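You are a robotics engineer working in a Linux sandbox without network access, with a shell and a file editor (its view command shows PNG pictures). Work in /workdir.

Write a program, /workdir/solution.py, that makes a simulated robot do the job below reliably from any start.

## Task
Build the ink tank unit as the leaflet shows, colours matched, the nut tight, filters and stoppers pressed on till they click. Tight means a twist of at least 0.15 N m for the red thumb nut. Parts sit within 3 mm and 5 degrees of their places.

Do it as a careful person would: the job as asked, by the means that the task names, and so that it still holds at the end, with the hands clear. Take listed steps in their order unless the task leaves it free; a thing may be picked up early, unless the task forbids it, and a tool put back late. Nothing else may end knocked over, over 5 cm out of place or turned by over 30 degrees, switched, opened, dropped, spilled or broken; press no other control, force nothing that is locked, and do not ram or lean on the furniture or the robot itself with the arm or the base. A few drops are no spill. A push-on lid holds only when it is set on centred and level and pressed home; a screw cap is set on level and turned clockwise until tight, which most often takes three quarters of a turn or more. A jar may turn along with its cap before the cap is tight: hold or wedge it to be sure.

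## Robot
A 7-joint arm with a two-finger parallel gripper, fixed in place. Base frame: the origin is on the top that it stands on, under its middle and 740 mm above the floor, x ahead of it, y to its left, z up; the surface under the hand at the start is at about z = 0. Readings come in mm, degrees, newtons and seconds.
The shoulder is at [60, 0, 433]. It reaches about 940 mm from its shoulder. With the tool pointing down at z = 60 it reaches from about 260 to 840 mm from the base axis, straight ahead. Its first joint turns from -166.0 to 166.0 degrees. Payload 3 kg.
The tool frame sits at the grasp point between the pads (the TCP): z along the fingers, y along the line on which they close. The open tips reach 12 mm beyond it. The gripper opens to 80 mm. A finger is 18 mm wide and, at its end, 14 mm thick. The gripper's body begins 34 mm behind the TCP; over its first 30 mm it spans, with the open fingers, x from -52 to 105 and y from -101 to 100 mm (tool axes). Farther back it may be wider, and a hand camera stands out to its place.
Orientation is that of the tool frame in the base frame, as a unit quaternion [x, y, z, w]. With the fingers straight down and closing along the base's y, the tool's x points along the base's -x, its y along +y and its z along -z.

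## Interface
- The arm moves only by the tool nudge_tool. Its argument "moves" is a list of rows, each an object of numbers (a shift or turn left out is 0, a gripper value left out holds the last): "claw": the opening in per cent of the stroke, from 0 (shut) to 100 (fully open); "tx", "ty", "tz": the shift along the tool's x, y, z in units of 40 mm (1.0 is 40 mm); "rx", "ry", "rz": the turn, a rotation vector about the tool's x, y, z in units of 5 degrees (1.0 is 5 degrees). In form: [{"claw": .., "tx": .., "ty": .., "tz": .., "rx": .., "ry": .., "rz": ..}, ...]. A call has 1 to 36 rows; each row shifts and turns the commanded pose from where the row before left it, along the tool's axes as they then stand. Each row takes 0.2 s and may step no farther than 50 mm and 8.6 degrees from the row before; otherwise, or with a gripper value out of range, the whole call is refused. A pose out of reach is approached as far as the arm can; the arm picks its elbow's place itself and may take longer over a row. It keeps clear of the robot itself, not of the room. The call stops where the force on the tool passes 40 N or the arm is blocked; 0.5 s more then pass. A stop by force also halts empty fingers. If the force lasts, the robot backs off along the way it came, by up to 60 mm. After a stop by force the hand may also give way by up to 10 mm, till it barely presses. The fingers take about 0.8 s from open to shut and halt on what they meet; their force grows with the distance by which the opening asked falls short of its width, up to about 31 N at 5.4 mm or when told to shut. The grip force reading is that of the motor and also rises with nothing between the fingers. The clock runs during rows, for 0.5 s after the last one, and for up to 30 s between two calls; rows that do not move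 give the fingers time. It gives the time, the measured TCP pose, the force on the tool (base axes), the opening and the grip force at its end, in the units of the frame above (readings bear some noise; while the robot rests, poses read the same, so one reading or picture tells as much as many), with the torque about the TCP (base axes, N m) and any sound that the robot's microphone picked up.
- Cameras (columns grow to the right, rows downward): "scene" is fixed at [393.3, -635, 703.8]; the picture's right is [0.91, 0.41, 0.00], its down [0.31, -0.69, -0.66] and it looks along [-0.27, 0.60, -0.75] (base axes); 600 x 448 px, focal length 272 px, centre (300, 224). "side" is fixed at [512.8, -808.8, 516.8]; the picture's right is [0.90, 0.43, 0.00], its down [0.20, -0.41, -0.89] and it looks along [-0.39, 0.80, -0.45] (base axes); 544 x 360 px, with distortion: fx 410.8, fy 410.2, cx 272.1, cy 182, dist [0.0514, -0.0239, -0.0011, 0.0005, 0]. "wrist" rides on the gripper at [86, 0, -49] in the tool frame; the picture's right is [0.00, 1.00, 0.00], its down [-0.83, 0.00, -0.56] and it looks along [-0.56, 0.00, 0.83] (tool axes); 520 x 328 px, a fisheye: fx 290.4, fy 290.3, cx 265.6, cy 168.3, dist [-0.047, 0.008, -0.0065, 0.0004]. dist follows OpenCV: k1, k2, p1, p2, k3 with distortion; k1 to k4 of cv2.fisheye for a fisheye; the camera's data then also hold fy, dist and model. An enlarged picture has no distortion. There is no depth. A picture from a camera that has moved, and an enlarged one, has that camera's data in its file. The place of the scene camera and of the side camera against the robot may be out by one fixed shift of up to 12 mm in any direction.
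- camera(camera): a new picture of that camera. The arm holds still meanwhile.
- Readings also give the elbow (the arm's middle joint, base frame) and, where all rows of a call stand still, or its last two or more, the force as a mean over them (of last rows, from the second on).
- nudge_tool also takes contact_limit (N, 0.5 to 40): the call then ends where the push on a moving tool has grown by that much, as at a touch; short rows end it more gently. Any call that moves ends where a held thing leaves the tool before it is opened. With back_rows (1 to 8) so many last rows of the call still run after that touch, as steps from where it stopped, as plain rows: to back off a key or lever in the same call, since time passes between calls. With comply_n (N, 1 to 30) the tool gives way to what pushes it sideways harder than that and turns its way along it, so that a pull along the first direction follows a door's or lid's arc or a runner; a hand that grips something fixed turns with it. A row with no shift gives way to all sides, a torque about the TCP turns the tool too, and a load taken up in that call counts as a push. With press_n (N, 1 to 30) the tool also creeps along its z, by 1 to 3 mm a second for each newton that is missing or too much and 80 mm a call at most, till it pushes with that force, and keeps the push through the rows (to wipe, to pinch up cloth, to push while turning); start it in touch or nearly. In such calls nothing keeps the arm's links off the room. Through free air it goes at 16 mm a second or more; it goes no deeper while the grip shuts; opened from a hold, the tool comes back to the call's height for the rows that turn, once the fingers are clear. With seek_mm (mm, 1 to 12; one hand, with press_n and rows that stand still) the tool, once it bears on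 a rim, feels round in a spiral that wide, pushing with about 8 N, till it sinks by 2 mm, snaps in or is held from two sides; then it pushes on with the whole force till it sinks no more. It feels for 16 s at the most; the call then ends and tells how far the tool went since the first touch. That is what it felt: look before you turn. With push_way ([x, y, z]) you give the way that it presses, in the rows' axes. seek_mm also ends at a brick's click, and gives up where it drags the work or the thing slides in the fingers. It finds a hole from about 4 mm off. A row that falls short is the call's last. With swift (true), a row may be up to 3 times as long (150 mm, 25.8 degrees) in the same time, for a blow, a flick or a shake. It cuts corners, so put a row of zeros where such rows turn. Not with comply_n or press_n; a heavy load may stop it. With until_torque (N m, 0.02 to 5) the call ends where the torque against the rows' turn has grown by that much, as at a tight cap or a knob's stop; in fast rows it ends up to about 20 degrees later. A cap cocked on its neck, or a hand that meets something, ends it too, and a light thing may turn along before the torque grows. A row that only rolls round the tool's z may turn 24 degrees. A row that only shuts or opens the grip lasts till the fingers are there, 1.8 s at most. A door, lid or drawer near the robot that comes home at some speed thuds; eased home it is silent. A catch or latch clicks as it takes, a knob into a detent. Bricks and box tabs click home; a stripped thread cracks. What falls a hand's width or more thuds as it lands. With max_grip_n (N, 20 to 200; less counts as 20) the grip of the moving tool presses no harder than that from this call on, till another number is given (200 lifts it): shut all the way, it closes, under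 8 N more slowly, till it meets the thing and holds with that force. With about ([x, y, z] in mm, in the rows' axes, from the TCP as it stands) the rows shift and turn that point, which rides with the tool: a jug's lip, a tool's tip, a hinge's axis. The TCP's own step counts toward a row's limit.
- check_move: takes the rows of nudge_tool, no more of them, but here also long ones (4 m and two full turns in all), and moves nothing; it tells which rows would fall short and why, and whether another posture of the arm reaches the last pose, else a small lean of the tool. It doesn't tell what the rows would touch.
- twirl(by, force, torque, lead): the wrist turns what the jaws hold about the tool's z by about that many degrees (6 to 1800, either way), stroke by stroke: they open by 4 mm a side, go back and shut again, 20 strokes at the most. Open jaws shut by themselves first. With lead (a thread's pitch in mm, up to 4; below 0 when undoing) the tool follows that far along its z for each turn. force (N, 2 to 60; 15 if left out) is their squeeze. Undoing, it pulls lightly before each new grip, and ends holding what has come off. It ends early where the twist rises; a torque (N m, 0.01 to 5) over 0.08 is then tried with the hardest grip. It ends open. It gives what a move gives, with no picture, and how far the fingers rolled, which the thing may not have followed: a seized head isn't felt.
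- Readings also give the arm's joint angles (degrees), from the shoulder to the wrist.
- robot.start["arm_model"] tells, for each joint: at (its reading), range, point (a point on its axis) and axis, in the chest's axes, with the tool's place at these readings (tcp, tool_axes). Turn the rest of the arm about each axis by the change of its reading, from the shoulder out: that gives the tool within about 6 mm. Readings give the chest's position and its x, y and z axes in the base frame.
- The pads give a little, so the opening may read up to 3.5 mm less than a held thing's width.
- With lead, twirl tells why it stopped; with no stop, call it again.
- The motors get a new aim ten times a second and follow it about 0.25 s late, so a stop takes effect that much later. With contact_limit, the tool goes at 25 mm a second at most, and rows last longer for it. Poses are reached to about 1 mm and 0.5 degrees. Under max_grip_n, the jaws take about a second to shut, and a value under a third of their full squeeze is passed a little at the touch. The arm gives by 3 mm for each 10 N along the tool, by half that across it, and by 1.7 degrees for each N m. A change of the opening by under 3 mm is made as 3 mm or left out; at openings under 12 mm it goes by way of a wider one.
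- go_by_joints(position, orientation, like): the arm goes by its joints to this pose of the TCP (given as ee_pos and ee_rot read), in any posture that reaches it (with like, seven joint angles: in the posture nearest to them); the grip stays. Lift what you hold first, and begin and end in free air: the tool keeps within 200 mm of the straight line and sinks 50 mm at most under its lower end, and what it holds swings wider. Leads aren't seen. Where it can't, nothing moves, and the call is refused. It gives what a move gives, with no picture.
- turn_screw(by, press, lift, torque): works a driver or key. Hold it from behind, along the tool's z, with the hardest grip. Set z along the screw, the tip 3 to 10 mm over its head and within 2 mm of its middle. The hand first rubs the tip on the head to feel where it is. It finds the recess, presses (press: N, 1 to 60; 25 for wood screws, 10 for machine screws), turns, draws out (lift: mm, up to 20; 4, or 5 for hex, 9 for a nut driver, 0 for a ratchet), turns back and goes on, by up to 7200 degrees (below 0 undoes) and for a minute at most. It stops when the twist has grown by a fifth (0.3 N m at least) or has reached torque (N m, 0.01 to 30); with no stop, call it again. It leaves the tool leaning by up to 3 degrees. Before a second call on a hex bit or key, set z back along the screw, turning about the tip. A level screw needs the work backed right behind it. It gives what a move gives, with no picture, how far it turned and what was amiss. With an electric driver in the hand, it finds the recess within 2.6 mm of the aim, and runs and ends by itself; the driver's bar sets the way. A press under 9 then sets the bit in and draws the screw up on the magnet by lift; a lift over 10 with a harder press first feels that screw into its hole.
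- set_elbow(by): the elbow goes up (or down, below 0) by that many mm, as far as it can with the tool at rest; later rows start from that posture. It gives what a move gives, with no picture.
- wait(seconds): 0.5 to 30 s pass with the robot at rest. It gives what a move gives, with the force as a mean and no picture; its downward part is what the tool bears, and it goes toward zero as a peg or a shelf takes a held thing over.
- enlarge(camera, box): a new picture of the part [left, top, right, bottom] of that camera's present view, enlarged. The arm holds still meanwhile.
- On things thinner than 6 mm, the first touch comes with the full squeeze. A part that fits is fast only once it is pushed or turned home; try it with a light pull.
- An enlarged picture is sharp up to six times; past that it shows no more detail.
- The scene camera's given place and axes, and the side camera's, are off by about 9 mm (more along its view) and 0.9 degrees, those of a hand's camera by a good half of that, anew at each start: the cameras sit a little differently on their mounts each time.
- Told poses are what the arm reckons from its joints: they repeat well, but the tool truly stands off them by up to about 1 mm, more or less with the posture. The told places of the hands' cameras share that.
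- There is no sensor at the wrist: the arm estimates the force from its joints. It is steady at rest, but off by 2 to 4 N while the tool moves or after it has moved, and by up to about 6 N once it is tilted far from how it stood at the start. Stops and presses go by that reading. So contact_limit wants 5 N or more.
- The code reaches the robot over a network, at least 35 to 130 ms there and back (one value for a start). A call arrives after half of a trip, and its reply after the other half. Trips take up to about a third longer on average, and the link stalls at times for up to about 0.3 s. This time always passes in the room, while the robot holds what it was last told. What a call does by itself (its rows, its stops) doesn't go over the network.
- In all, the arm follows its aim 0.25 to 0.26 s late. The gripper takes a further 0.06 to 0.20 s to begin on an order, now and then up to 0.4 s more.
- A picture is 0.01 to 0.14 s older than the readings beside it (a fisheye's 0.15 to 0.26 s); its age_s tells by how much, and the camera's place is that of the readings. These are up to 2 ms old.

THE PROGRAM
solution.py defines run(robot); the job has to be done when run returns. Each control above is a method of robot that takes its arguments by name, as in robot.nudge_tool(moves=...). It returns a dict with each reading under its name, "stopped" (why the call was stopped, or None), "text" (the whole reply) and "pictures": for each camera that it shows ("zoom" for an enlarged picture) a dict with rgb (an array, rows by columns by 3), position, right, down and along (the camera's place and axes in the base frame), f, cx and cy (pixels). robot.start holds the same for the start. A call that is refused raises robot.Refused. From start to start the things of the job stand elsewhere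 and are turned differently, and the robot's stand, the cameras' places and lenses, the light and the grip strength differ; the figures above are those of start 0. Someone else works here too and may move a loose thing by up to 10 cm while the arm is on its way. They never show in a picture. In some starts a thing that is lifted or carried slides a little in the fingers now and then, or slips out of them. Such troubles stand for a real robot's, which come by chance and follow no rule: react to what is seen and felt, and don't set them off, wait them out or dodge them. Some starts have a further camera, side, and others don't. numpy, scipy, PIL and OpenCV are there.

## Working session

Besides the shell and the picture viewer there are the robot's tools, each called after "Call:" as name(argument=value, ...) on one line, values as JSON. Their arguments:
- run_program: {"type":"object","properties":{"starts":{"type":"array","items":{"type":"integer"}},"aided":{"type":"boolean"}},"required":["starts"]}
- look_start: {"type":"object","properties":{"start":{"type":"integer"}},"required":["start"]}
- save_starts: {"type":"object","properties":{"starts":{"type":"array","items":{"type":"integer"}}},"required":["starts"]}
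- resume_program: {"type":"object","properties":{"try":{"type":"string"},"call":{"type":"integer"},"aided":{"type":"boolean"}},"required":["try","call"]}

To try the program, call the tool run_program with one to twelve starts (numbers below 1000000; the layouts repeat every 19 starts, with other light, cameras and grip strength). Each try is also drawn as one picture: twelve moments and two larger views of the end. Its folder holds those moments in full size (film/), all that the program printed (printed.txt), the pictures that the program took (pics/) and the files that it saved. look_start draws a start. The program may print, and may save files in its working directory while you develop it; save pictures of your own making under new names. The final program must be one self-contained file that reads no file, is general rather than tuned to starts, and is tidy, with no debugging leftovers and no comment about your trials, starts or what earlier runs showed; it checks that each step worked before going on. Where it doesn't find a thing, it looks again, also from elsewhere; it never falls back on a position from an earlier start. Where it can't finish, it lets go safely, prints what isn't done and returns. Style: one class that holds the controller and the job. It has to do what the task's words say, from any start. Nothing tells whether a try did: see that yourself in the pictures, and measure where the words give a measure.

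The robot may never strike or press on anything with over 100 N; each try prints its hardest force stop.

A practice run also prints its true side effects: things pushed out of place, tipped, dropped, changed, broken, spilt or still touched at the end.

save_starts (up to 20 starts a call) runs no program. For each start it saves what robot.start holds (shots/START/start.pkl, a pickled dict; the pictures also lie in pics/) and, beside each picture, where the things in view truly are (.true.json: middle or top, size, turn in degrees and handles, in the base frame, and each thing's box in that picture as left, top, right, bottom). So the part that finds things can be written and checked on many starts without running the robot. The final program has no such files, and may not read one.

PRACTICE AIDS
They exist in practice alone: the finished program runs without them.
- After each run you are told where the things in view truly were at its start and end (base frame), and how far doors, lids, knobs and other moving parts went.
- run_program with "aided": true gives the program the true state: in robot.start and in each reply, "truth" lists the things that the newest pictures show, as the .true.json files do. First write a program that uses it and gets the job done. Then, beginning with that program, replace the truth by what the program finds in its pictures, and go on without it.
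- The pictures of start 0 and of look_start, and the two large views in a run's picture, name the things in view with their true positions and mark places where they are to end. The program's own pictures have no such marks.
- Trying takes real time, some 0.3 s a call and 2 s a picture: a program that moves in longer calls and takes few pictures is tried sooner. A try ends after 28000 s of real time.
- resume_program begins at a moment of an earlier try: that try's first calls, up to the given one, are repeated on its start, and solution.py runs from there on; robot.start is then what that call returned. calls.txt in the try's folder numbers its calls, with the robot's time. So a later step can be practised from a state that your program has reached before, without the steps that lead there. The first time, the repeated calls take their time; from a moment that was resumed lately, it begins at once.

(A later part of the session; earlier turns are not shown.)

Call:
run_program(starts=[144,145,146,147,148,149,150,151,152,153,154,155])

```text
start 144: the program ran to its end; ended at 1052 s after 2874 calls; force stops 0; side effects: none; picture: runs/064_start144/film.png
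truly, at the start (base frame, mm): ink tank holder middle [266.0, 150.0, 53.0], turned -90.0 degrees; cyan ink tank middle [222.0, 408.0, 48.0], turned -167.0 degrees; magenta ink tank middle [366.0, 156.0, 42.0], turned -62.0 degrees; yellow ink tank middle [195.0, 340.0, 48.0], turned -90.0 degrees; black ink tank middle [320.0, 336.0, 48.0], turned -61.0 degrees; clamp bar middle [286.0, 460.0, 19.0], turned 0.0 degrees; cyan stopper middle [240.0, -137.0, 14.0], turned 36.0 degrees; cyan air filter middle [352.0, -119.0, 15.0], turned 126.0 degrees; magenta stopper middle [175.0, -103.0, 14.0], turned 8.0 degrees; magenta air filter middle [346.0, -298.0, 10.0], turned -34.0 degrees; yellow stopper middle [207.0, -339.0, 8.0], turned 60.0 degrees; yellow air filter middle [397.0, 64.0, 9.0], turned -83.0 degrees; black stopper middle [103.0, -202.0, 8.0], turned 99.0 degrees; black air filter middle [428.0, -91.0, 15.0], turned 173.0 degrees; red thumb nut middle [351.0, -215.0, 14.0], turned -60.0 degrees; ink unit leaflet middle [581.0, 158.0, 133.0], turned -91.0 degrees
truly, at the end (base frame, mm): ink tank holder middle [274.0, 151.0, 53.0], turned -96.0 degrees; cyan ink tank middle [283.0, 229.0, 52.0], turned -96.0 degrees; magenta ink tank middle [278.0, 183.0, 52.0], turned -95.0 degrees; yellow ink tank middle [271.0, 119.0, 52.0], turned -96.0 degrees; black ink tank middle [266.0, 73.0, 52.0], turned -96.0 degrees; clamp bar middle [275.0, 152.0, 90.0], turned 85.0 degrees; cyan stopper middle [241.0, -137.0, 14.0], turned 10.0 degrees; cyan air filter middle [351.0, -120.0, 15.0], turned -145.0 degrees; magenta stopper middle [176.0, -103.0, 14.0], turned -15.0 degrees; magenta air filter middle [346.0, -298.0, 10.0], turned -34.0 degrees; yellow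 stopper middle [207.0, -339.0, 8.0], turned 60.0 degrees; yellow air filter middle [397.0, 64.0, 9.0], turned -83.0 degrees; black stopper middle [103.0, -202.0, 8.0], turned 99.0 degrees; black air filter middle [428.0, -92.0, 15.0], turned -98.0 degrees; red thumb nut middle [274.0, 151.0, 108.0], turned 178.0 degrees; ink unit leaflet middle [581.0, 158.0, 133.0], turned -91.0 degrees
Trouble with the black tank: the black tank is no longer where it was.
Trouble with the thumb nut: the thumb nut can't be set in as it is held.
Trouble with the thumb nut: the thumb nut doesn't sit fast yet.
Trouble with the thumb nut: the arm was held up.
Trouble with the thumb nut: the arm was held up.
Trouble with the thumb nut: the arm was held up.
Trouble with the thumb nut: the arm was held up.
Trouble with the thumb nut: the arm was held up.
Trouble with the thumb nut: the arm was held up.
Trouble with the thumb nut: the arm was held up.
Trouble with the thumb nut: the arm was held up.
Trouble with the thumb nut: the arm was held up.
Trouble with the thumb nut: the arm was held up.
Trouble with the thumb nut: the arm was held up.
Trouble with the thumb nut: the arm was held up.
Trouble with the thumb nut: the arm was held up.
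Trouble with the thumb nut: the arm was held up.
Trouble with the thumb nut: the arm was held up.
Trouble with the thumb nut: the arm was held up.
Trouble with the thumb nut: the arm was held up.
Trouble with the thumb nut: the arm was held up.
Trouble with the thumb nut: the arm was held up.
Trouble with the thumb nut: the arm was held up.
Trouble with the thumb nut: the arm was held up.
Trouble with the thumb nut: the arm was held up.
Trouble with the thumb nut: the arm was held up.
Not done: thumb nut, cyan filter, magenta filter, yellow filter, black filter, cyan stopper, magenta stopper, yellow stopper, black stopper.

start 145: the program ran to its end; ended at 1360 s after 752 calls; force stops 0; side effects: none; picture: runs/064_start145/film.png
truly, at the start (base frame, mm): ink tank holder middle [450.0, 266.0, 53.0], turned 0.0 degrees; cyan ink tank middle [260.0, 269.0, 48.0], turned 0.0 degrees; magenta ink tank middle [246.0, 392.0, 48.0], turned -28.0 degrees; yellow ink tank middle [260.0, 195.0, 48.0], turned 0.0 degrees; black ink tank middle [386.0, 401.0, 42.0], turned 14.0 degrees; clamp bar middle [140.0, 286.0, 19.0], turned 90.0 degrees; cyan stopper middle [798.0, 142.0, 8.0], turned -53.0 degrees; cyan air filter middle [718.0, 299.0, 14.0], turned -88.0 degrees; magenta stopper middle [862.0, 237.0, 14.0], turned -1.0 degrees; magenta air filter middle [806.0, 359.0, 14.0], turned 12.0 degrees; yellow stopper middle [705.0, 231.0, 14.0], turned 72.0 degrees; yellow air filter middle [491.0, 356.0, 9.0], turned -153.0 degrees; black stopper middle [746.0, 122.0, 8.0], turned -3.0 degrees; black air filter middle [690.0, 394.0, 14.0], turned -60.0 degrees; red thumb nut middle [833.0, 313.0, 14.0], turned 68.0 degrees; ink tank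 tray middle [160.0, 306.0, 7.0], turned 0.0 degrees
truly, at the end (base frame, mm): ink tank holder middle [443.0, 168.0, 53.0], turned 4.0 degrees; cyan ink tank middle [366.0, 163.0, 51.0], turned 4.0 degrees; magenta ink tank middle [412.0, 166.0, 51.0], turned 4.0 degrees; yellow ink tank middle [475.0, 171.0, 51.0], turned 5.0 degrees; black ink tank middle [521.0, 174.0, 51.0], turned 4.0 degrees; clamp bar middle [443.0, 169.0, 90.0], turned -176.0 degrees; cyan stopper middle [367.0, 147.0, 96.0], turned 61.0 degrees; cyan air filter middle [364.0, 179.0, 97.0], turned 83.0 degrees; magenta stopper middle [413.0, 150.0, 96.0], turned -139.0 degrees; magenta air filter middle [411.0, 182.0, 97.0], turned 52.0 degrees; yellow stopper middle [477.0, 155.0, 96.0], turned -20.0 degrees; yellow air filter middle [474.0, 187.0, 97.0], turned 83.0 degrees; black stopper middle [522.0, 158.0, 96.0], turned -65.0 degrees; black air filter middle [520.0, 190.0, 97.0], turned 72.0 degrees; red thumb nut middle [443.0, 168.0, 102.0], turned 88.0 degrees
Trouble with the cyan tank: the unit is no longer where it was.
Trouble with the black tank: the black tank is no longer where it was.
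Trouble with the black tank: the black tank is no longer where it was.
The ink tank unit is built.

start 146: the program ran to its end; ended at 2270 s after 1361 calls; force stops 0; side effects: none; picture: runs/064_start146/film.png
truly, at the start (base frame, mm): ink tank holder middle [266.0, 50.0, 53.0], turned -90.0 degrees; cyan ink tank middle [107.0, 308.0, 42.0], turned -20.0 degrees; magenta ink tank middle [370.0, 99.0, 42.0], turned 15.0 degrees; yellow ink tank middle [240.0, 306.0, 48.0], turned 158.0 degrees; black ink tank middle [443.0, -1.0, 42.0], turned 141.0 degrees; clamp bar middle [286.0, 360.0, 19.0], turned 0.0 degrees; cyan stopper middle [188.0, -341.0, 14.0], turned -86.0 degrees; cyan air filter middle [325.0, -188.0, 14.0], turned 149.0 degrees; magenta stopper middle [244.0, -187.0, 14.0], turned -35.0 degrees; magenta air filter middle [400.0, -182.0, 14.0], turned -90.0 degrees; yellow stopper middle [61.0, -235.0, 8.0], turned -109.0 degrees; yellow air filter middle [358.0, 37.0, 9.0], turned 39.0 degrees; black stopper middle [164.0, -171.0, 14.0], turned -147.0 degrees; black air filter middle [349.0, -237.0, 14.0], turned -69.0 degrees; red thumb nut middle [389.0, -259.0, 14.0], turned 126.0 degrees; ink fittings tray middle [306.0, -240.0, 8.0], turned -90.0 degrees
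truly, at the end (base frame, mm): ink tank holder middle [229.0, 49.0, 53.0], turned -89.0 degrees; cyan ink tank middle [228.0, 127.0, 52.0], turned -89.0 degrees; magenta ink tank middle [386.0, 250.0, 48.0], turned 79.0 degrees; yellow ink tank middle [266.0, 290.0, 48.0], turned 101.0 degrees; black ink tank middle [428.0, 50.0, 42.0], turned 40.0 degrees; clamp bar middle [286.0, 360.0, 19.0], turned 0.0 degrees; cyan stopper middle [188.0, -341.0, 14.0], turned -86.0 degrees; cyan air filter middle [325.0, -188.0, 14.0], turned 149.0 degrees; magenta stopper middle [244.0, -187.0, 14.0], turned -35.0 degrees; magenta air filter middle [400.0, -182.0, 14.0], turned -90.0 degrees; yellow stopper middle [61.0, -235.0, 8.0], turned -109.0 degrees; yellow air filter middle [358.0, 37.0, 9.0], turned 39.0 degrees; black stopper middle [164.0, -171.0, 14.0], turned -147.0 degrees; black air filter middle [349.0, -237.0, 14.0], turned -69.0 degrees; red thumb nut middle [389.0, -259.0, 14.0], turned 126.0 degrees; ink unit leaflet middle [586.0, 50.0, 133.0], turned -90.0 degrees
Trouble with the cyan tank: the unit is no longer where it was.
Not done: magenta tank, yellow tank, black tank, thumb nut, cyan filter, magenta filter, yellow filter, black filter, cyan stopper, magenta stopper, yellow stopper, black stopper, clamp bar.

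start 147: the program ran to its end; ended at 1523 s after 807 calls; force stops 1, the hardest at 40 N; side effects: none; picture: runs/064_start147/film.png
truly, at the start (base frame, mm): ink tank holder middle [436.0, -59.0, 53.0], turned -45.0 degrees; cyan ink tank middle [303.0, 77.0, 48.0], turned -45.0 degrees; magenta ink tank middle [515.0, 28.0, 42.0], turned -167.0 degrees; yellow ink tank middle [260.0, 117.0, 48.0], turned -56.0 degrees; black ink tank middle [459.0, 76.0, 42.0], turned -140.0 degrees; clamp bar middle [230.0, 174.0, 19.0], turned 45.0 degrees; cyan stopper middle [451.0, -338.0, 8.0], turned 145.0 degrees; cyan air filter middle [706.0, -264.0, 15.0], turned -146.0 degrees; magenta stopper middle [669.0, -387.0, 14.0], turned 68.0 degrees; magenta air filter middle [786.0, -267.0, 14.0], turned 155.0 degrees; yellow stopper middle [702.0, -407.0, 14.0], turned 61.0 degrees; yellow air filter middle [613.0, 10.0, 9.0], turned -168.0 degrees; black stopper middle [565.0, -452.0, 8.0], turned 160.0 degrees; black air filter middle [768.0, -306.0, 14.0], turned 136.0 degrees; red thumb nut middle [666.0, -246.0, 14.0], turned -179.0 degrees
truly, at the end (base frame, mm): ink tank holder middle [434.0, -58.0, 53.0], turned -45.0 degrees; cyan ink tank middle [379.0, -4.0, 51.0], turned -44.0 degrees; magenta ink tank middle [411.0, -37.0, 51.0], turned -45.0 degrees; yellow ink tank middle [457.0, -81.0, 51.0], turned -45.0 degrees; black ink tank middle [490.0, -113.0, 51.0], turned -45.0 degrees; clamp bar middle [435.0, -59.0, 90.0], turned -44.0 degrees; cyan stopper middle [367.0, -16.0, 96.0], turned 47.0 degrees; cyan air filter middle [390.0, 7.0, 98.0], turned 33.0 degrees; magenta stopper middle [400.0, -48.0, 96.0],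 turned 13.0 degrees; magenta air filter middle [423.0, -25.0, 98.0], turned 61.0 degrees; yellow stopper middle [446.0, -92.0, 96.0], turned -103.0 degrees; yellow air filter middle [469.0, -70.0, 98.0], turned 43.0 degrees; black stopper middle [479.0, -125.0, 96.0], turned 55.0 degrees; black air filter middle [501.0, -102.0, 98.0], turned -154.0 degrees; red thumb nut middle [434.0, -58.0, 102.0], turned -56.0 degrees
Trouble with the black filter: the black filter is no longer where it was.
Trouble with the black filter: stopped in row 2: the force on the tool passed its limit at 40 N (the readings are from after the stop).
Trouble with the black stopper: stopped in row 5: the held thing left the tool.
The ink tank unit is built.

start 148: the program ran to its end; ended at 1530 s after 821 calls; force stops 0; side effects: none; picture: runs/064_start148/film.png
truly, at the start (base frame, mm): ink tank holder middle [266.0, 50.0, 53.0], turned -90.0 degrees; cyan ink tank middle [269.0, 240.0, 48.0], turned -90.0 degrees; magenta ink tank middle [381.0, -40.0, 42.0], turned -159.0 degrees; yellow ink tank middle [195.0, 240.0, 48.0], turned -90.0 degrees; black ink tank middle [390.0, 122.0, 42.0], turned 108.0 degrees; clamp bar middle [286.0, 360.0, 19.0], turned 0.0 degrees; cyan stopper middle [97.0, -408.0, 8.0], turned 25.0 degrees; cyan air filter middle [328.0, -349.0, 15.0], turned 166.0 degrees; magenta stopper middle [52.0, -347.0, 8.0], turned 21.0 degrees; magenta air filter middle [365.0, -366.0, 15.0], turned 112.0 degrees; yellow stopper middle [245.0, -276.0, 14.0], turned 75.0 degrees; yellow air filter middle [371.0, 32.0, 9.0], turned -148.0 degrees; black stopper middle [172.0, -187.0, 14.0], turned -168.0 degrees; black air filter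 middle [264.0, -74.0, 8.0], turned 90.0 degrees; red thumb nut middle [398.0, -265.0, 14.0], turned 142.0 degrees; ink unit leaflet middle [586.0, 50.0, 133.0], turned -90.0 degrees
truly, at the end (base frame, mm): ink tank holder middle [266.0, 50.0, 53.0], turned -90.0 degrees; cyan ink tank middle [266.0, 128.0, 51.0], turned -90.0 degrees; magenta ink tank middle [266.0, 83.0, 51.0], turned -90.0 degrees; yellow ink tank middle [265.0, 18.0, 51.0], turned -90.0 degrees; black ink tank middle [265.0, -27.0, 51.0], turned -90.0 degrees; clamp bar middle [265.0, 51.0, 90.0], turned 90.0 degrees; cyan stopper middle [250.0, 128.0, 96.0], turned 1.0 degrees; cyan air filter middle [282.0, 128.0, 97.0], turned -11.0 degrees; magenta stopper middle [250.0, 83.0, 96.0], turned -67.0 degrees; magenta air filter middle [282.0, 83.0, 97.0], turned 38.0 degrees; yellow stopper middle [249.0, 18.0, 96.0], turned 12.0 degrees; yellow air filter middle [281.0, 18.0, 97.0], turned -12.0 degrees; black stopper middle [249.0, -27.0, 96.0], turned 129.0 degrees; black air filter middle [281.0, -27.0, 97.0], turned 146.0 degrees; red thumb nut middle [266.0, 50.0, 102.0], turned -54.0 degrees; ink fittings tray middle [309.0, -239.0, 8.0], turned -90.0 degrees
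Trouble with the thumb nut: the held thing left the tool.
The ink tank unit is built.

start 149: the program ran to its end; ended at 1307 s after 718 calls; force stops 0; side effects: none; picture: runs/064_start149/film.png
truly, at the start (base frame, mm): ink tank holder middle [450.0, 266.0, 53.0], turned 0.0 degrees; cyan ink tank middle [260.0, 269.0, 48.0], turned 0.0 degrees; magenta ink tank middle [237.0, 380.0, 48.0], turned -48.0 degrees; yellow ink tank middle [260.0, 195.0, 48.0], turned 0.0 degrees; black ink tank middle [412.0, 401.0, 42.0], turned 107.0 degrees; clamp bar middle [140.0, 286.0, 19.0], turned 90.0 degrees; cyan stopper middle [862.0, 252.0, 14.0], turned -110.0 degrees; cyan air filter middle [813.0, 339.0, 15.0], turned -51.0 degrees; magenta stopper middle [754.0, 94.0, 8.0], turned 101.0 degrees; magenta air filter middle [713.0, 319.0, 15.0], turned -52.0 degrees; yellow stopper middle [702.0, 149.0, 15.0], turned 165.0 degrees; yellow air filter middle [620.0, 422.0, 15.0], turned -85.0 degrees; black stopper middle [791.0, 181.0, 14.0], turned -78.0 degrees; black air filter middle [777.0, 323.0, 15.0], turned 112.0 degrees; red thumb nut middle [726.0, 424.0, 14.0], turned 8.0 degrees
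truly, at the end (base frame, mm): ink tank holder middle [450.0, 263.0, 53.0], turned -2.0 degrees; cyan ink tank middle [373.0, 265.0, 51.0], turned -2.0 degrees; magenta ink tank middle [418.0, 264.0, 51.0], turned -1.0 degrees; yellow ink tank middle [483.0, 261.0, 51.0], turned -2.0 degrees; black ink tank middle [529.0, 261.0, 51.0], turned -2.0 degrees; clamp bar middle [450.0, 262.0, 90.0], turned 179.0 degrees; cyan stopper middle [372.0, 249.0, 96.0], turned -123.0 degrees; cyan air filter middle [373.0, 281.0, 97.0], turned 106.0 degrees; magenta stopper middle [418.0, 248.0, 96.0], turned -100.0 degrees; magenta air filter middle [418.0, 280.0, 98.0], turned 86.0 degrees; yellow stopper middle [482.0, 245.0, 96.0], turned -82.0 degrees; yellow air filter middle [483.0, 277.0, 97.0], turned 56.0 degrees; black stopper middle [528.0, 245.0, 96.0], turned -17.0 degrees; black air filter middle [529.0, 277.0, 97.0], turned -3.0 degrees; red thumb nut middle [450.0, 263.0, 102.0], turned 146.0 degrees
The ink tank unit is built.

start 150: the program ran to its end; ended at 1752 s after 940 calls; force stops 0; side effects: none; picture: runs/064_start150/film.png
truly, at the start (base frame, mm): ink tank holder middle [266.0, 50.0, 53.0], turned -90.0 degrees; cyan ink tank middle [228.0, 305.0, 48.0], turned 41.0 degrees; magenta ink tank middle [387.0, 271.0, 48.0], turned -118.0 degrees; yellow ink tank middle [195.0, 240.0, 48.0], turned -90.0 degrees; black ink tank middle [368.0, 123.0, 42.0], turned 39.0 degrees; clamp bar middle [286.0, 360.0, 19.0], turned 0.0 degrees; cyan stopper middle [141.0, -377.0, 8.0], turned 16.0 degrees; cyan air filter middle [370.0, -179.0, 15.0], turned 141.0 degrees; magenta stopper middle [56.0, -165.0, 8.0], turned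 -23.0 degrees; magenta air filter middle [351.0, -352.0, 15.0], turned 172.0 degrees; yellow stopper middle [52.0, -265.0, 8.0], turned -144.0 degrees; yellow air filter middle [402.0, -4.0, 9.0], turned 169.0 degrees; black stopper middle [241.0, -334.0, 14.0], turned -76.0 degrees; black air filter middle [316.0, -360.0, 15.0], turned -21.0 degrees; red thumb nut middle [408.0, -222.0, 14.0], turned -65.0 degrees; ink unit leaflet middle [586.0, 50.0, 133.0], turned -90.0 degrees
truly, at the end (base frame, mm): ink tank holder middle [264.0, 51.0, 53.0], turned -89.0 degrees; cyan ink tank middle [263.0, 129.0, 51.0], turned -89.0 degrees; magenta ink tank middle [263.0, 82.0, 51.0], turned -88.0 degrees; yellow ink tank middle [265.0, 18.0, 51.0], turned -89.0 degrees; black ink tank middle [265.0, -28.0, 51.0], turned -89.0 degrees; clamp bar middle [264.0, 50.0, 90.0], turned 92.0 degrees; cyan stopper middle [247.0, 128.0, 96.0], turned 0.0 degrees; cyan air filter middle [279.0, 129.0, 97.0], turned -10.0 degrees; magenta stopper middle [247.0, 82.0, 96.0], turned -139.0 degrees; magenta air filter middle [279.0, 83.0, 97.0], turned 26.0 degrees; yellow stopper middle [249.0, 18.0, 96.0], turned -178.0 degrees; yellow air filter middle [281.0, 19.0, 97.0], turned -23.0 degrees; black stopper middle [249.0, -28.0, 96.0], turned 12.0 degrees; black air filter middle [281.0, -27.0, 97.0], turned -11.0 degrees; red thumb nut middle [264.0, 51.0, 102.0], turned 134.0 degrees; ink fittings tray middle [306.0, -240.0, 8.0], turned -78.0 degrees
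Trouble with the yellow tank: the yellow tank slipped in the fingers.
Trouble with the yellow tank: the held thing left the tool.
Trouble with the yellow tank: stopped in row 4: the held thing left the tool.
The ink tank unit is built.

start 151: the program ran to its end; ended at 1492 s after 849 calls; force stops 0; side effects: none; picture: runs/064_start151/film.png
truly, at the start (base frame, mm): ink tank holder middle [400.0, 266.0, 53.0], turned 0.0 degrees; cyan ink tank middle [210.0, 269.0, 48.0], turned 0.0 degrees; magenta ink tank middle [438.0, 354.0, 42.0], turned -9.0 degrees; yellow ink tank middle [210.0, 195.0, 48.0], turned 0.0 degrees; black ink tank middle [340.0, 443.0, 42.0], turned 0.0 degrees; clamp bar middle [90.0, 286.0, 19.0], turned 90.0 degrees; cyan stopper middle [694.0, 170.0, 14.0], turned -17.0 degrees; cyan air filter middle [727.0, 338.0, 15.0], turned 72.0 degrees; magenta stopper middle [732.0, 169.0, 14.0], turned 73.0 degrees; magenta air filter middle [784.0, 340.0, 15.0], turned -166.0 degrees; yellow stopper middle [722.0, 231.0, 14.0], turned 113.0 degrees; yellow air filter middle [588.0, 378.0, 15.0], turned 7.0 degrees; black stopper middle [667.0, 93.0, 8.0], turned 37.0 degrees; black air filter middle [668.0, 356.0, 15.0], turned 104.0 degrees; red thumb nut middle [648.0, 311.0, 14.0], turned -61.0 degrees
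truly, at the end (base frame, mm): ink tank holder middle [404.0, 213.0, 53.0], turned -5.0 degrees; cyan ink tank middle [326.0, 220.0, 51.0], turned -6.0 degrees; magenta ink tank middle [372.0, 216.0, 51.0], turned -5.0 degrees; yellow ink tank middle [436.0, 210.0, 51.0], turned -6.0 degrees; black ink tank middle [482.0, 206.0, 51.0], turned -6.0 degrees; clamp bar middle [404.0, 213.0, 90.0], turned 175.0 degrees; cyan stopper middle [325.0, 204.0, 96.0], turned 96.0 degrees; cyan air filter middle [328.0, 236.0, 97.0], turned -60.0 degrees; magenta stopper middle [371.0, 200.0, 96.0], turned -94.0 degrees; magenta air filter middle [374.0, 232.0, 97.0], turned 84.0 degrees; yellow stopper middle [435.0, 194.0, 96.0], turned -64.0 degrees; yellow air filter middle [438.0, 226.0, 97.0], turned 86.0 degrees; black stopper middle [480.0, 190.0, 96.0], turned -76.0 degrees; black air filter middle [483.0, 222.0, 97.0], turned 86.0 degrees; red thumb nut middle [404.0, 213.0, 102.0], turned -1.0 degrees
Trouble with the cyan tank: the unit is no longer where it was.
Trouble with the magenta tank: the magenta tank is no longer where it was.
Trouble with the black tank: stopped in row 4: the held thing left the tool.
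Trouble with the black tank: the black tank is no longer where it was.
Trouble with the black tank: the black tank is no longer where it was.
Trouble with the thumb nut: the thumb nut can't be set in as it is held.
Trouble with the cyan filter: the held thing left the tool.
The ink tank unit is built.

start 152: the program ran to its end; ended at 1551 s after 809 calls; force stops 0; side effects: none; picture: runs/064_start152/film.png
truly, at the start (base frame, mm): ink tank holder middle [266.0, 50.0, 53.0], turned -90.0 degrees; cyan ink tank middle [269.0, 240.0, 48.0], turned -90.0 degrees; magenta ink tank middle [359.0, 147.0, 42.0], turned -34.0 degrees; yellow ink tank middle [195.0, 240.0, 48.0], turned -90.0 degrees; black ink tank middle [365.0, 27.0, 42.0], turned -120.0 degrees; clamp bar middle [286.0, 360.0, 19.0], turned 0.0 degrees; cyan stopper middle [122.0, -309.0, 8.0], turned 23.0 degrees; cyan air filter middle [396.0, -314.0, 14.0], turned -83.0 degrees; magenta stopper middle [41.0, -248.0, 8.0], turned -74.0 degrees; magenta air filter middle [331.0, -328.0, 14.0], turned -118.0 degrees; yellow stopper middle [103.0, -172.0, 8.0], turned 0.0 degrees; yellow air filter middle [356.0, -160.0, 14.0], turned -18.0 degrees; black stopper middle [218.0, -410.0, 8.0], turned 26.0 degrees; black air filter middle [416.0, -236.0, 14.0], turned -157.0 degrees; red thumb nut middle [333.0, -306.0, 14.0], turned 105.0 degrees; ink fittings tray middle [306.0, -240.0, 8.0], turned -90.0 degrees
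truly, at the end (base frame, mm): ink tank holder middle [267.0, 50.0, 53.0], turned -90.0 degrees; cyan ink tank middle [266.0, 128.0, 51.0], turned -90.0 degrees; magenta ink tank middle [267.0, 82.0, 51.0], turned -90.0 degrees; yellow ink tank middle [266.0, 18.0, 51.0], turned -90.0 degrees; black ink tank middle [267.0, -28.0, 51.0], turned -90.0 degrees; clamp bar middle [266.0, 50.0, 90.0], turned 90.0 degrees; cyan stopper middle [250.0, 128.0, 96.0], turned 147.0 degrees; cyan air filter middle [282.0, 128.0, 98.0], turned -40.0 degrees; magenta stopper middle [251.0, 82.0, 96.0], turned 9.0 degrees; magenta air filter middle [283.0, 82.0, 98.0], turned -3.0 degrees; yellow stopper middle [250.0, 18.0, 96.0], turned 57.0 degrees; yellow air filter middle [282.0, 18.0, 98.0], turned -19.0 degrees; black stopper middle [251.0, -28.0, 96.0], turned -6.0 degrees; black air filter middle [283.0, -28.0, 98.0], turned 1.0 degrees; red thumb nut middle [267.0, 50.0, 102.0], turned -121.0 degrees; ink unit leaflet middle [586.0, 50.0, 133.0], turned -90.0 degrees
The ink tank unit is built.

start 153: the program ran to its end; ended at 1210 s after 660 calls; force stops 0; side effects: none; picture: runs/064_start153/film.png
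truly, at the start (base frame, mm): ink tank holder middle [500.0, 216.0, 53.0], turned 0.0 degrees; cyan ink tank middle [310.0, 219.0, 48.0], turned 0.0 degrees; magenta ink tank middle [287.0, 294.0, 48.0], turned -70.0 degrees; yellow ink tank middle [248.0, 191.0, 48.0], turned -162.0 degrees; black ink tank middle [478.0, 319.0, 42.0], turned 170.0 degrees; clamp bar middle [190.0, 236.0, 19.0], turned 90.0 degrees; cyan stopper middle [785.0, 27.0, 8.0], turned -115.0 degrees; cyan air filter middle [814.0, 286.0, 15.0], turned 82.0 degrees; magenta stopper middle [716.0, -9.0, 8.0], turned 46.0 degrees; magenta air filter middle [799.0, 361.0, 15.0], turned 14.0 degrees; yellow stopper middle [723.0, 197.0, 14.0], turned -159.0 degrees; yellow air filter middle [691.0, 311.0, 15.0], turned -110.0 degrees; black stopper middle [702.0, 38.0, 8.0], turned -112.0 degrees; black air filter middle [833.0, 322.0, 15.0], turned 61.0 degrees; red thumb nut middle [792.0, 222.0, 14.0], turned -178.0 degrees
truly, at the end (base frame, mm): ink tank holder middle [498.0, 215.0, 53.0], turned 0.0 degrees; cyan ink tank middle [420.0, 216.0, 51.0], turned 0.0 degrees; magenta ink tank middle [467.0, 216.0, 51.0], turned 0.0 degrees; yellow ink tank middle [531.0, 215.0, 51.0], turned 0.0 degrees; black ink tank middle [577.0, 215.0, 51.0], turned 0.0 degrees; clamp bar middle [498.0, 216.0, 90.0], turned 0.0 degrees; cyan stopper middle [420.0, 200.0, 96.0], turned 123.0 degrees; cyan air filter middle [420.0, 232.0, 97.0], turned 102.0 degrees; magenta stopper middle [467.0, 200.0, 96.0], turned -110.0 degrees; magenta air filter middle [467.0, 232.0, 97.0], turned 111.0 degrees; yellow stopper middle [531.0, 199.0, 96.0], turned -82.0 degrees; yellow air filter middle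 [531.0, 231.0, 97.0], turned 61.0 degrees; black stopper middle [576.0, 199.0, 96.0], turned -92.0 degrees; black air filter middle [577.0, 231.0, 97.0], turned 88.0 degrees; red thumb nut middle [498.0, 215.0, 102.0], turned -103.0 degrees; ink tank tray middle [210.0, 256.0, 7.0], turned 0.0 degrees
The ink tank unit is built.

start 154: the program ran to its end; ended at 1719 s after 921 calls; force stops 0; side effects: none; picture: runs/064_start154/film.png
truly, at the start (base frame, mm): ink tank holder middle [266.0, 50.0, 53.0], turned -90.0 degrees; cyan ink tank middle [269.0, 240.0, 48.0], turned -90.0 degrees; magenta ink tank middle [405.0, 140.0, 42.0], turned 98.0 degrees; yellow ink tank middle [195.0, 240.0, 48.0], turned -90.0 degrees; black ink tank middle [416.0, 239.0, 48.0], turned -42.0 degrees; clamp bar middle [286.0, 360.0, 19.0], turned 0.0 degrees; cyan stopper middle [214.0, -397.0, 8.0], turned -165.0 degrees; cyan air filter middle [364.0, -244.0, 15.0], turned -136.0 degrees; magenta stopper middle [21.0, -161.0, 8.0], turned 16.0 degrees; magenta air filter middle [285.0, -231.0, 15.0], turned 62.0 degrees; yellow stopper middle [229.0, -326.0, 14.0], turned -11.0 degrees; yellow air filter middle [361.0, 17.0, 9.0], turned 10.0 degrees; black stopper middle [174.0, -173.0, 14.0], turned -16.0 degrees; black air filter middle [419.0, -232.0, 15.0], turned 64.0 degrees; red thumb nut middle [363.0, -299.0, 14.0], turned 19.0 degrees; ink unit leaflet middle [586.0, 50.0, 133.0], turned -90.0 degrees
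truly, at the end (base frame, mm): ink tank holder middle [266.0, 51.0, 53.0], turned -90.0 degrees; cyan ink tank middle [266.0, 129.0, 51.0], turned -90.0 degrees; magenta ink tank middle [266.0, 84.0, 51.0], turned -90.0 degrees; yellow ink tank middle [266.0, 19.0, 52.0], turned -90.0 degrees; black ink tank middle [266.0, -26.0, 52.0], turned -90.0 degrees; clamp bar middle [266.0, 51.0, 90.0], turned 90.0 degrees; cyan stopper middle [250.0, 129.0, 96.0], turned 0.0 degrees; cyan air filter middle [282.0, 129.0, 98.0], turned -11.0 degrees; magenta stopper middle [250.0, 84.0, 96.0], turned -172.0 degrees; magenta air filter middle [282.0, 84.0, 98.0], turned 19.0 degrees; yellow stopper middle [250.0, 19.0, 96.0], turned 174.0 degrees; yellow air filter middle [282.0, 19.0, 98.0], turned -25.0 degrees; black stopper middle [250.0, -26.0, 96.0], turned 37.0 degrees; black air filter middle [282.0, -26.0, 98.0], turned 11.0 degrees; red thumb nut middle [266.0, 51.0, 102.0], turned -74.0 degrees; ink unit leaflet middle [586.0, 50.0, 133.0], turned -90.0 degrees
Trouble with the cyan tank: stopped in row 5: the held thing left the tool.
Trouble with the cyan stopper: the held thing left the tool.
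Trouble with the cyan stopper: the cyan stopper can't be set in as it is held.
Trouble with the black stopper: the held thing left the tool.
The ink tank unit is built.

start 155: the program ran to its end; ended at 1527 s after 814 calls; force stops 0; side effects: none; picture: runs/064_start155/film.png
truly, at the start (base frame, mm): ink tank holder middle [266.0, 150.0, 53.0], turned -90.0 degrees; cyan ink tank middle [257.0, 394.0, 48.0], turned 86.0 degrees; magenta ink tank middle [379.0, 354.0, 48.0], turned 139.0 degrees; yellow ink tank middle [195.0, 340.0, 48.0], turned -90.0 degrees; black ink tank middle [408.0, 104.0, 42.0], turned 63.0 degrees; clamp bar middle [286.0, 460.0, 19.0], turned 0.0 degrees; cyan stopper middle [182.0, -311.0, 8.0], turned -151.0 degrees; cyan air filter middle [430.0, -82.0, 14.0], turned -161.0 degrees; magenta stopper middle [181.0, -251.0, 14.0], turned -16.0 degrees; magenta air filter middle [387.0, -103.0, 14.0], turned -41.0 degrees; yellow stopper middle [90.0, -270.0, 8.0], turned -132.0 degrees; yellow air filter middle [388.0, -16.0, 14.0], turned 155.0 degrees; black stopper middle [246.0, -226.0, 14.0], turned -14.0 degrees; black air filter middle [306.0, -270.0, 14.0], turned -124.0 degrees; red thumb nut middle [379.0, -177.0, 14.0], turned 168.0 degrees; ink fittings tray middle [306.0, -140.0, 8.0], turned -90.0 degrees
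truly, at the end (base frame, mm): ink tank holder middle [266.0, 149.0, 53.0], turned -90.0 degrees; cyan ink tank middle [266.0, 228.0, 51.0], turned -90.0 degrees; magenta ink tank middle [266.0, 182.0, 51.0], turned -90.0 degrees; yellow ink tank middle [266.0, 118.0, 51.0], turned -90.0 degrees; black ink tank middle [266.0, 72.0, 51.0], turned -90.0 degrees; clamp bar middle [266.0, 150.0, 90.0], turned 89.0 degrees; cyan stopper middle [250.0, 228.0, 96.0], turned 14.0 degrees; cyan air filter middle [282.0, 228.0, 98.0], turned 23.0 degrees; magenta stopper middle [250.0, 182.0, 96.0], turned -90.0 degrees; magenta air filter middle [282.0, 182.0, 97.0], turned 21.0 degrees; yellow stopper middle [250.0, 118.0, 96.0], turned -52.0 degrees; yellow air filter middle [282.0, 118.0, 97.0], turned 2.0 degrees; black stopper middle [250.0, 72.0, 96.0], turned -50.0 degrees; black air filter middle [282.0, 72.0, 97.0], turned -20.0 degrees; red thumb nut middle [266.0, 149.0, 102.0], turned -38.0 degrees; ink unit leaflet middle [586.0, 150.0, 133.0], turned -90.0 degrees
The ink tank unit is built.
```

```bash
cd /workdir; cp -r src dev/src_064; sed -n '/== thumb nut/,$p' runs/064_start144/log.txt | grep -v "check_move" | cut -c1-260 | head -90; grep check_move runs/064_start144/log.txt | head -3
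```

```text
== thumb nut call 325 t 589 cpu 174
  sight181 examine thumb nut ['0.84/6.1', '0.71/4.3', '0.69/4.1'] [ 351.5 -215.9   14.4] axis [-0.  0.  1.]  0.6s
  fit182 examine thumb nut share 0.83 ev 6.0 moved [ 0. -0.  0.] [-0. -0. -0.] 
  fit183 examine fittings tray share 0.00 ev -0.0 moved [0. 0. 0.] [0. 0. 0.] 
  fit184 examine tank tray share 0.00 ev -0.0 moved [0. 0. 0.] [-0.  0.  0.] 
  take185 cost 3.1 w 25 tool z [0.0, 0.0, -1.0] at [ 351.5 -215.9   20.9] part in hand [-0.  -0.  14.6] 0.1s
  fit186 close_on thumb nut share 0.83 ev 4.1 moved [-0.2  0.2  0. ] [ 0. -0.  0.] 
   #340 nudge_tool {'contact_limit': 7.0} [ 351.5 -216.5   21.2] F [-2.1 -1.  -1.2] gap 32.8   
  lower left 0.0
   #341 nudge_tool {} [ 351.6 -216.2   21.1] F [-0.3  0.1 -1. ] gap 23.5   
   #349 go_by_joints REFUSED it found no way there; nothing moved
  fit187 check_grip thumb nut share 0.79 ev 4.0 moved [ 0.3 -0.2 -0.3] [-1.4  1.2 -0. ] 
  fit188 check_grip thumb nut share 0.79 ev 4.0 moved [ 0.3 -0.2 -0.3] [-1.4  1.2 -0. ] 
  fit189 check_grip thumb nut share 0.85 ev 4.5 moved [-0.3 -0.7 -0.8] [-2.6  2.5 -0. ] 
  fit190 check_grip thumb nut share 0.85 ev 4.5 moved [-0.3 -0.7 -0.8] [-2.6  2.5 -0. ] 
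  fit191 check_grip thumb nut share 0.85 ev 4.5 moved [-0.7 -1.2 -0.8] [-9.6  9.5 -0. ] 
  fit192 check_grip thumb nut share 0.85 ev 4.5 moved [ 0.2 -0.3 -1. ] [ 4.3 -4.5  0. ] 
  fit193 check_grip thumb nut share 0.41 ev 0.1 moved [-0.6 -0.7 -2.4] [-2.1  2.3  0. ] 
  fit194 check_grip thumb nut share 0.85 ev 4.5 moved [ 0.7  0.2 -1.4] [ 12.6 -13.    0.1] 
  fit195 check_grip thumb nut share 0.41 ev 0.1 moved [1.1 0.3 0.8] [ 13.  -13.7  -0.3] 
  fit196 check_grip thumb nut share 0.84 ev 4.4 moved [ 1.3  0.9 -2.3] [ 25.1 -25.6   0.1] 
  fit197 check_grip thumb nut share 0.85 ev 4.6 moved [-0.7 -0.2 -0.8] [ 3.1  8.9 -0.6] 
  fit198 check_grip thumb nut share 0.85 ev 4.5 moved [-0.6 -0.3 -0.8] [ 4.   7.9 -0.6] 
  fit199 check_grip thumb nut share 0.85 ev 4.6 moved [ 0.2 -1.  -0.9] [-8.3 -4.2  0.6] 
  fit200 check_grip thumb nut share 0.85 ev 4.6 moved [ 0.2 -1.3 -0.9] [-9.3 -3.2  0.6] 
  fit201 sight_unit holder share 0.49 ev 2.1 moved [-0.7  0.6 -0.4] [-0.  -0.   0.5] 
  fit202 sight_unit holder share 0.49 ev 2.1 moved [-0.7  0.6 -0.4] [-0.  -0.   0.5] 
!! Trouble with the thumb nut: the thumb nut can't be set in as it is held.
  RECOVER
   #362 nudge_tool {'contact_limit': 7.0} [ 348.5 -209.3   21.5] F [-0.6 -0.2  0.3] gap 23.3  stopped in row 19: the force on the tool changed by as much as was asked 
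  lower left 1.5
  laid
== thumb nut call 364 t 647 cpu 178
  sight203 examine thumb nut ['0.82/5.6', '0.82/5.6', '0.80/5.4'] [ 349.1 -210.    14.2] axis [-0. -0.  1.]  0.7s
  fit204 examine thumb nut share 0.81 ev 5.5 moved [-0.  0.  0.] [ 0. -0.  0.] 
  fit205 examine fittings tray share 0.00 ev -0.0 moved [0. 0. 0.] [0. 0. 0.] 
  fit206 examine tank tray share 0.00 ev -0.0 moved [0. 0. 0.] [-0.  0.  0.] 
  take207 cost 3.1 w 25 tool z [0.0, 0.0, -1.0] at [ 349.1 -209.9   20.9] part in hand [-0.   0.  14.6] 0.1s
  fit208 close_on thumb nut share 0.81 ev 3.9 moved [-0.7  0.1  0. ] [ 0. -0. -0.] 
   #376 nudge_tool {'contact_limit': 7.0} [ 347.5 -209.5   20.5] F [-0.8 -0.7 -1.6] gap 32.3   
  lower left 0.0
   #377 nudge_tool {} [ 347.4 -209.5   20.5] F [-0.9 -0.8 -1.6] gap 23.3   
   #385 go_by_joints REFUSED it found no way there; nothing moved
  fit209 check_grip thumb nut share 0.81 ev 4.1 moved [ 0.   0.2 -0.3] [-1.   0.9 -0. ] 
  fit210 sight_unit holder share 0.50 ev 2.3 moved [-0.2 -0.2 -0.5] [-0.1 -0.   0.2] 
  fit211 sight_unit holder share 0.49 ev 2.2 moved [-0.1 -0.2 -0.4] [-0.1 -0.   0.1] 
   #393 nudge_tool {'contact_limit': 7.0} [266.5 150.5 117.7] F [ 0.  -1.4 -1. ] gap 23.3   
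  lower left 0.0
   #394 nudge_tool {'contact_limit': 7.0} [266.6 150.5 115.2] F [-1.7 -0.4 -2.3] gap 23.3  stopped in row 2: the force on the tool changed by as much as was asked 
  lower left 6.8
  set_on done
   #395 twirl {'by': 300} [272.2 154.3 116.1] F [-0.6  0.1 -0.9] gap 37.6 [  -2.   19.   18.  161. -106.    6.   14.] strokes: 3 
!! Trouble with the thumb nut: the thumb nut doesn't sit fast yet.
  RECOVER
   #499 nudge_tool {} [272.8 154.2 156.1] F [-0.6 -1.  -1.7] gap 37.6  out of reach, approached as far as the arm can: row 1 (row 1: the arm would meet the robot's body; short by 10.0 mm and 0.0 degrees) 
   #500 nudge_tool {} [272.8 154.2 156.1] F [-0.6 -0.8 -1.6] gap 37.6  out of reach, approached as far as the arm can: row 1 (row 1: the arm would meet the robot's body; short by 10.0 mm and 0.0 degrees) 
!! Trouble with the thumb nut: the arm was held up.
  RECOVER
   #602 nudge_tool {} [272.8 154.2 156.1] F [-0.7 -0.9 -1.8] gap 37.6  out of reach, approached as far as the arm can: row 1 (row 1: the arm would meet the robot's body; short by 10.0 mm and 0.0 degrees) 
   #603 nudge_tool {} [272.8 154.2 156.1] F [-0.6 -0.9 -1.8] gap 37.6  out of reach, approached as far as the arm can: row 1 (row 1: the arm would meet the robot's body; short by 10.0 mm and 0.0 degrees) 
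!! Trouble with the thumb nut: the arm was held up.
  RECOVER
   #705 nudge_tool {} [272.8 154.2 156.1] F [-0.5 -0.8 -1.7] gap 37.6  out of reach, approached as far as the arm can: row 1 (row 1: the arm would meet the robot's body; short by 10.0 mm and 0.0 degrees) 
   #706 nudge_tool {} [272.8 154.2 156.1] F [-0.6 -1.  -1.6] gap 37.6  out of reach, approached as far as the arm can: row 1 (row 1: the arm would meet the robot's body; short by 10.0 mm and 0.0 degrees) 
!! Trouble with the thumb nut: the arm was held up.
  RECOVER
   #808 nudge_tool {} [272.8 154.2 156.1] F [-0.5 -0.9 -1.7] gap 37.6  out of reach, approached as far as the arm can: row 1 (row 1: the arm would meet the robot's body; short by 10.0 mm and 0.0 degrees) 
   #809 nudge_tool {} [272.8 154.2 156.1] F [-0.6 -0.8 -1.5] gap 37.6  out of reach, approached as far as the arm can: row 1 (row 1: the arm would meet the robot's body; short by 10.0 mm and 0.0 degrees) 
!! Trouble with the thumb nut: the arm was held up.
  RECOVER
   #911 nudge_tool {} [272.8 154.2 156.1] F [-0.6 -0.9 -1.6] gap 37.6  out of reach, approached as far as the arm can: row 1 (row 1: the arm would meet the robot's body; short by 10.0 mm and 0.0 degrees) 
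   #912 nudge_tool {} [272.8 154.2 156.1] F [-0.6 -0.8 -1.6] gap 37.6  out of reach, approached as far as the arm can: row 1 (row 1: the arm would meet the robot's body; short by 10.0 mm and 0.0 degrees) 
!! Trouble with the thumb nut: the arm was held up.
  RECOVER
   #1014 nudge_tool {} [272.8 154.2 156.1] F [-0.6 -0.9 -1.7] gap 37.6  out of reach, approached as far as the arm can: row 1 (row 1: the arm would meet the robot's body; short by 10.0 mm and 0.0 degrees) 
   #1015 nudge_tool {} [272.8 154.2 156.1] F [-0.7 -0.8 -1.8] gap 37.6  out of reach, approached as far as the arm can: row 1 (row 1: the arm would meet the robot's body; short by 10.0 mm and 0.0 degrees) 
!! Trouble with the thumb nut: the arm was held up.
  RECOVER
   #1117 nudge_tool {} [272.8 154.2 156.1] F [-0.7 -0.8 -1.6] gap 37.6  out of reach, approached as far as the arm can: row 1 (row 1: the arm would meet the robot's body; short by 10.0 mm and 0.0 degrees) 
   #1118 nudge_tool {} [272.8 154.2 156.1] F [-0.7 -0.9 -1.7] gap 37.6  out of reach, approached as far as the arm can: row 1 (row 1: the arm would meet the robot's body; short by 10.0 mm and 0.0 degrees) 
!! Trouble with the thumb nut: the arm was held up.
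  RECOVER
   #1220 nudge_tool {} [272.8 154.2 156.1] F [-0.6 -0.8 -1.6] gap 37.6  out of reach, approached as far as the arm can: row 1 (row 1: the arm would meet the robot's body; short by 10.0 mm and 0.0 degrees) 
   #1221 nudge_tool {} [272.8 154.2 156.1] F [-0.7 -0.8 -1.6] gap 37.6  out of reach, approached as far as the arm can: row 1 (row 1: the arm would meet the robot's body; short by 10.0 mm and 0.0 degrees) 
!! Trouble with the thumb nut: the arm was held up.
  RECOVER
   #1323 nudge_tool {} [272.8 154.2 156.1] F [-0.8 -0.8 -1.5] gap 37.6  out of reach, approached as far as the arm can: row 1 (row 1: the arm would meet the robot's body; short by 10.0 mm and 0.0 degrees) 
   #1324 nudge_tool {} [272.8 154.2 156.1] F [-0.8 -0.8 -1.5] gap 37.6  out of reach, approached as far as the arm can: row 1 (row 1: the arm would meet the robot's body; short by 10.0 mm and 0.0 degrees) 
!! Trouble with the thumb nut: the arm was held up.
  RECOVER
   #399 check_move would fall short: row 1, 2, 3, 4, 5 (row 1: joint 4 at its end (1 is at the shoulder); short by 8.0 mm and 0.0 degrees; no clear posture reaches the l
   #400 check_move would fall short: row 1, 2, 5, 6, 7 (row 1: joint 4 at its end (1 is at the shoulder); short by 8.0 mm and 0.0 degrees; another posture of the arm rea
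   #401 check_move would fall short: row 1, 2, 5, 6, 7 (row 1: joint 4 at its end (1 is at the shoulder); short by 8.0 mm and 0.0 degrees; another posture of the arm rea
```

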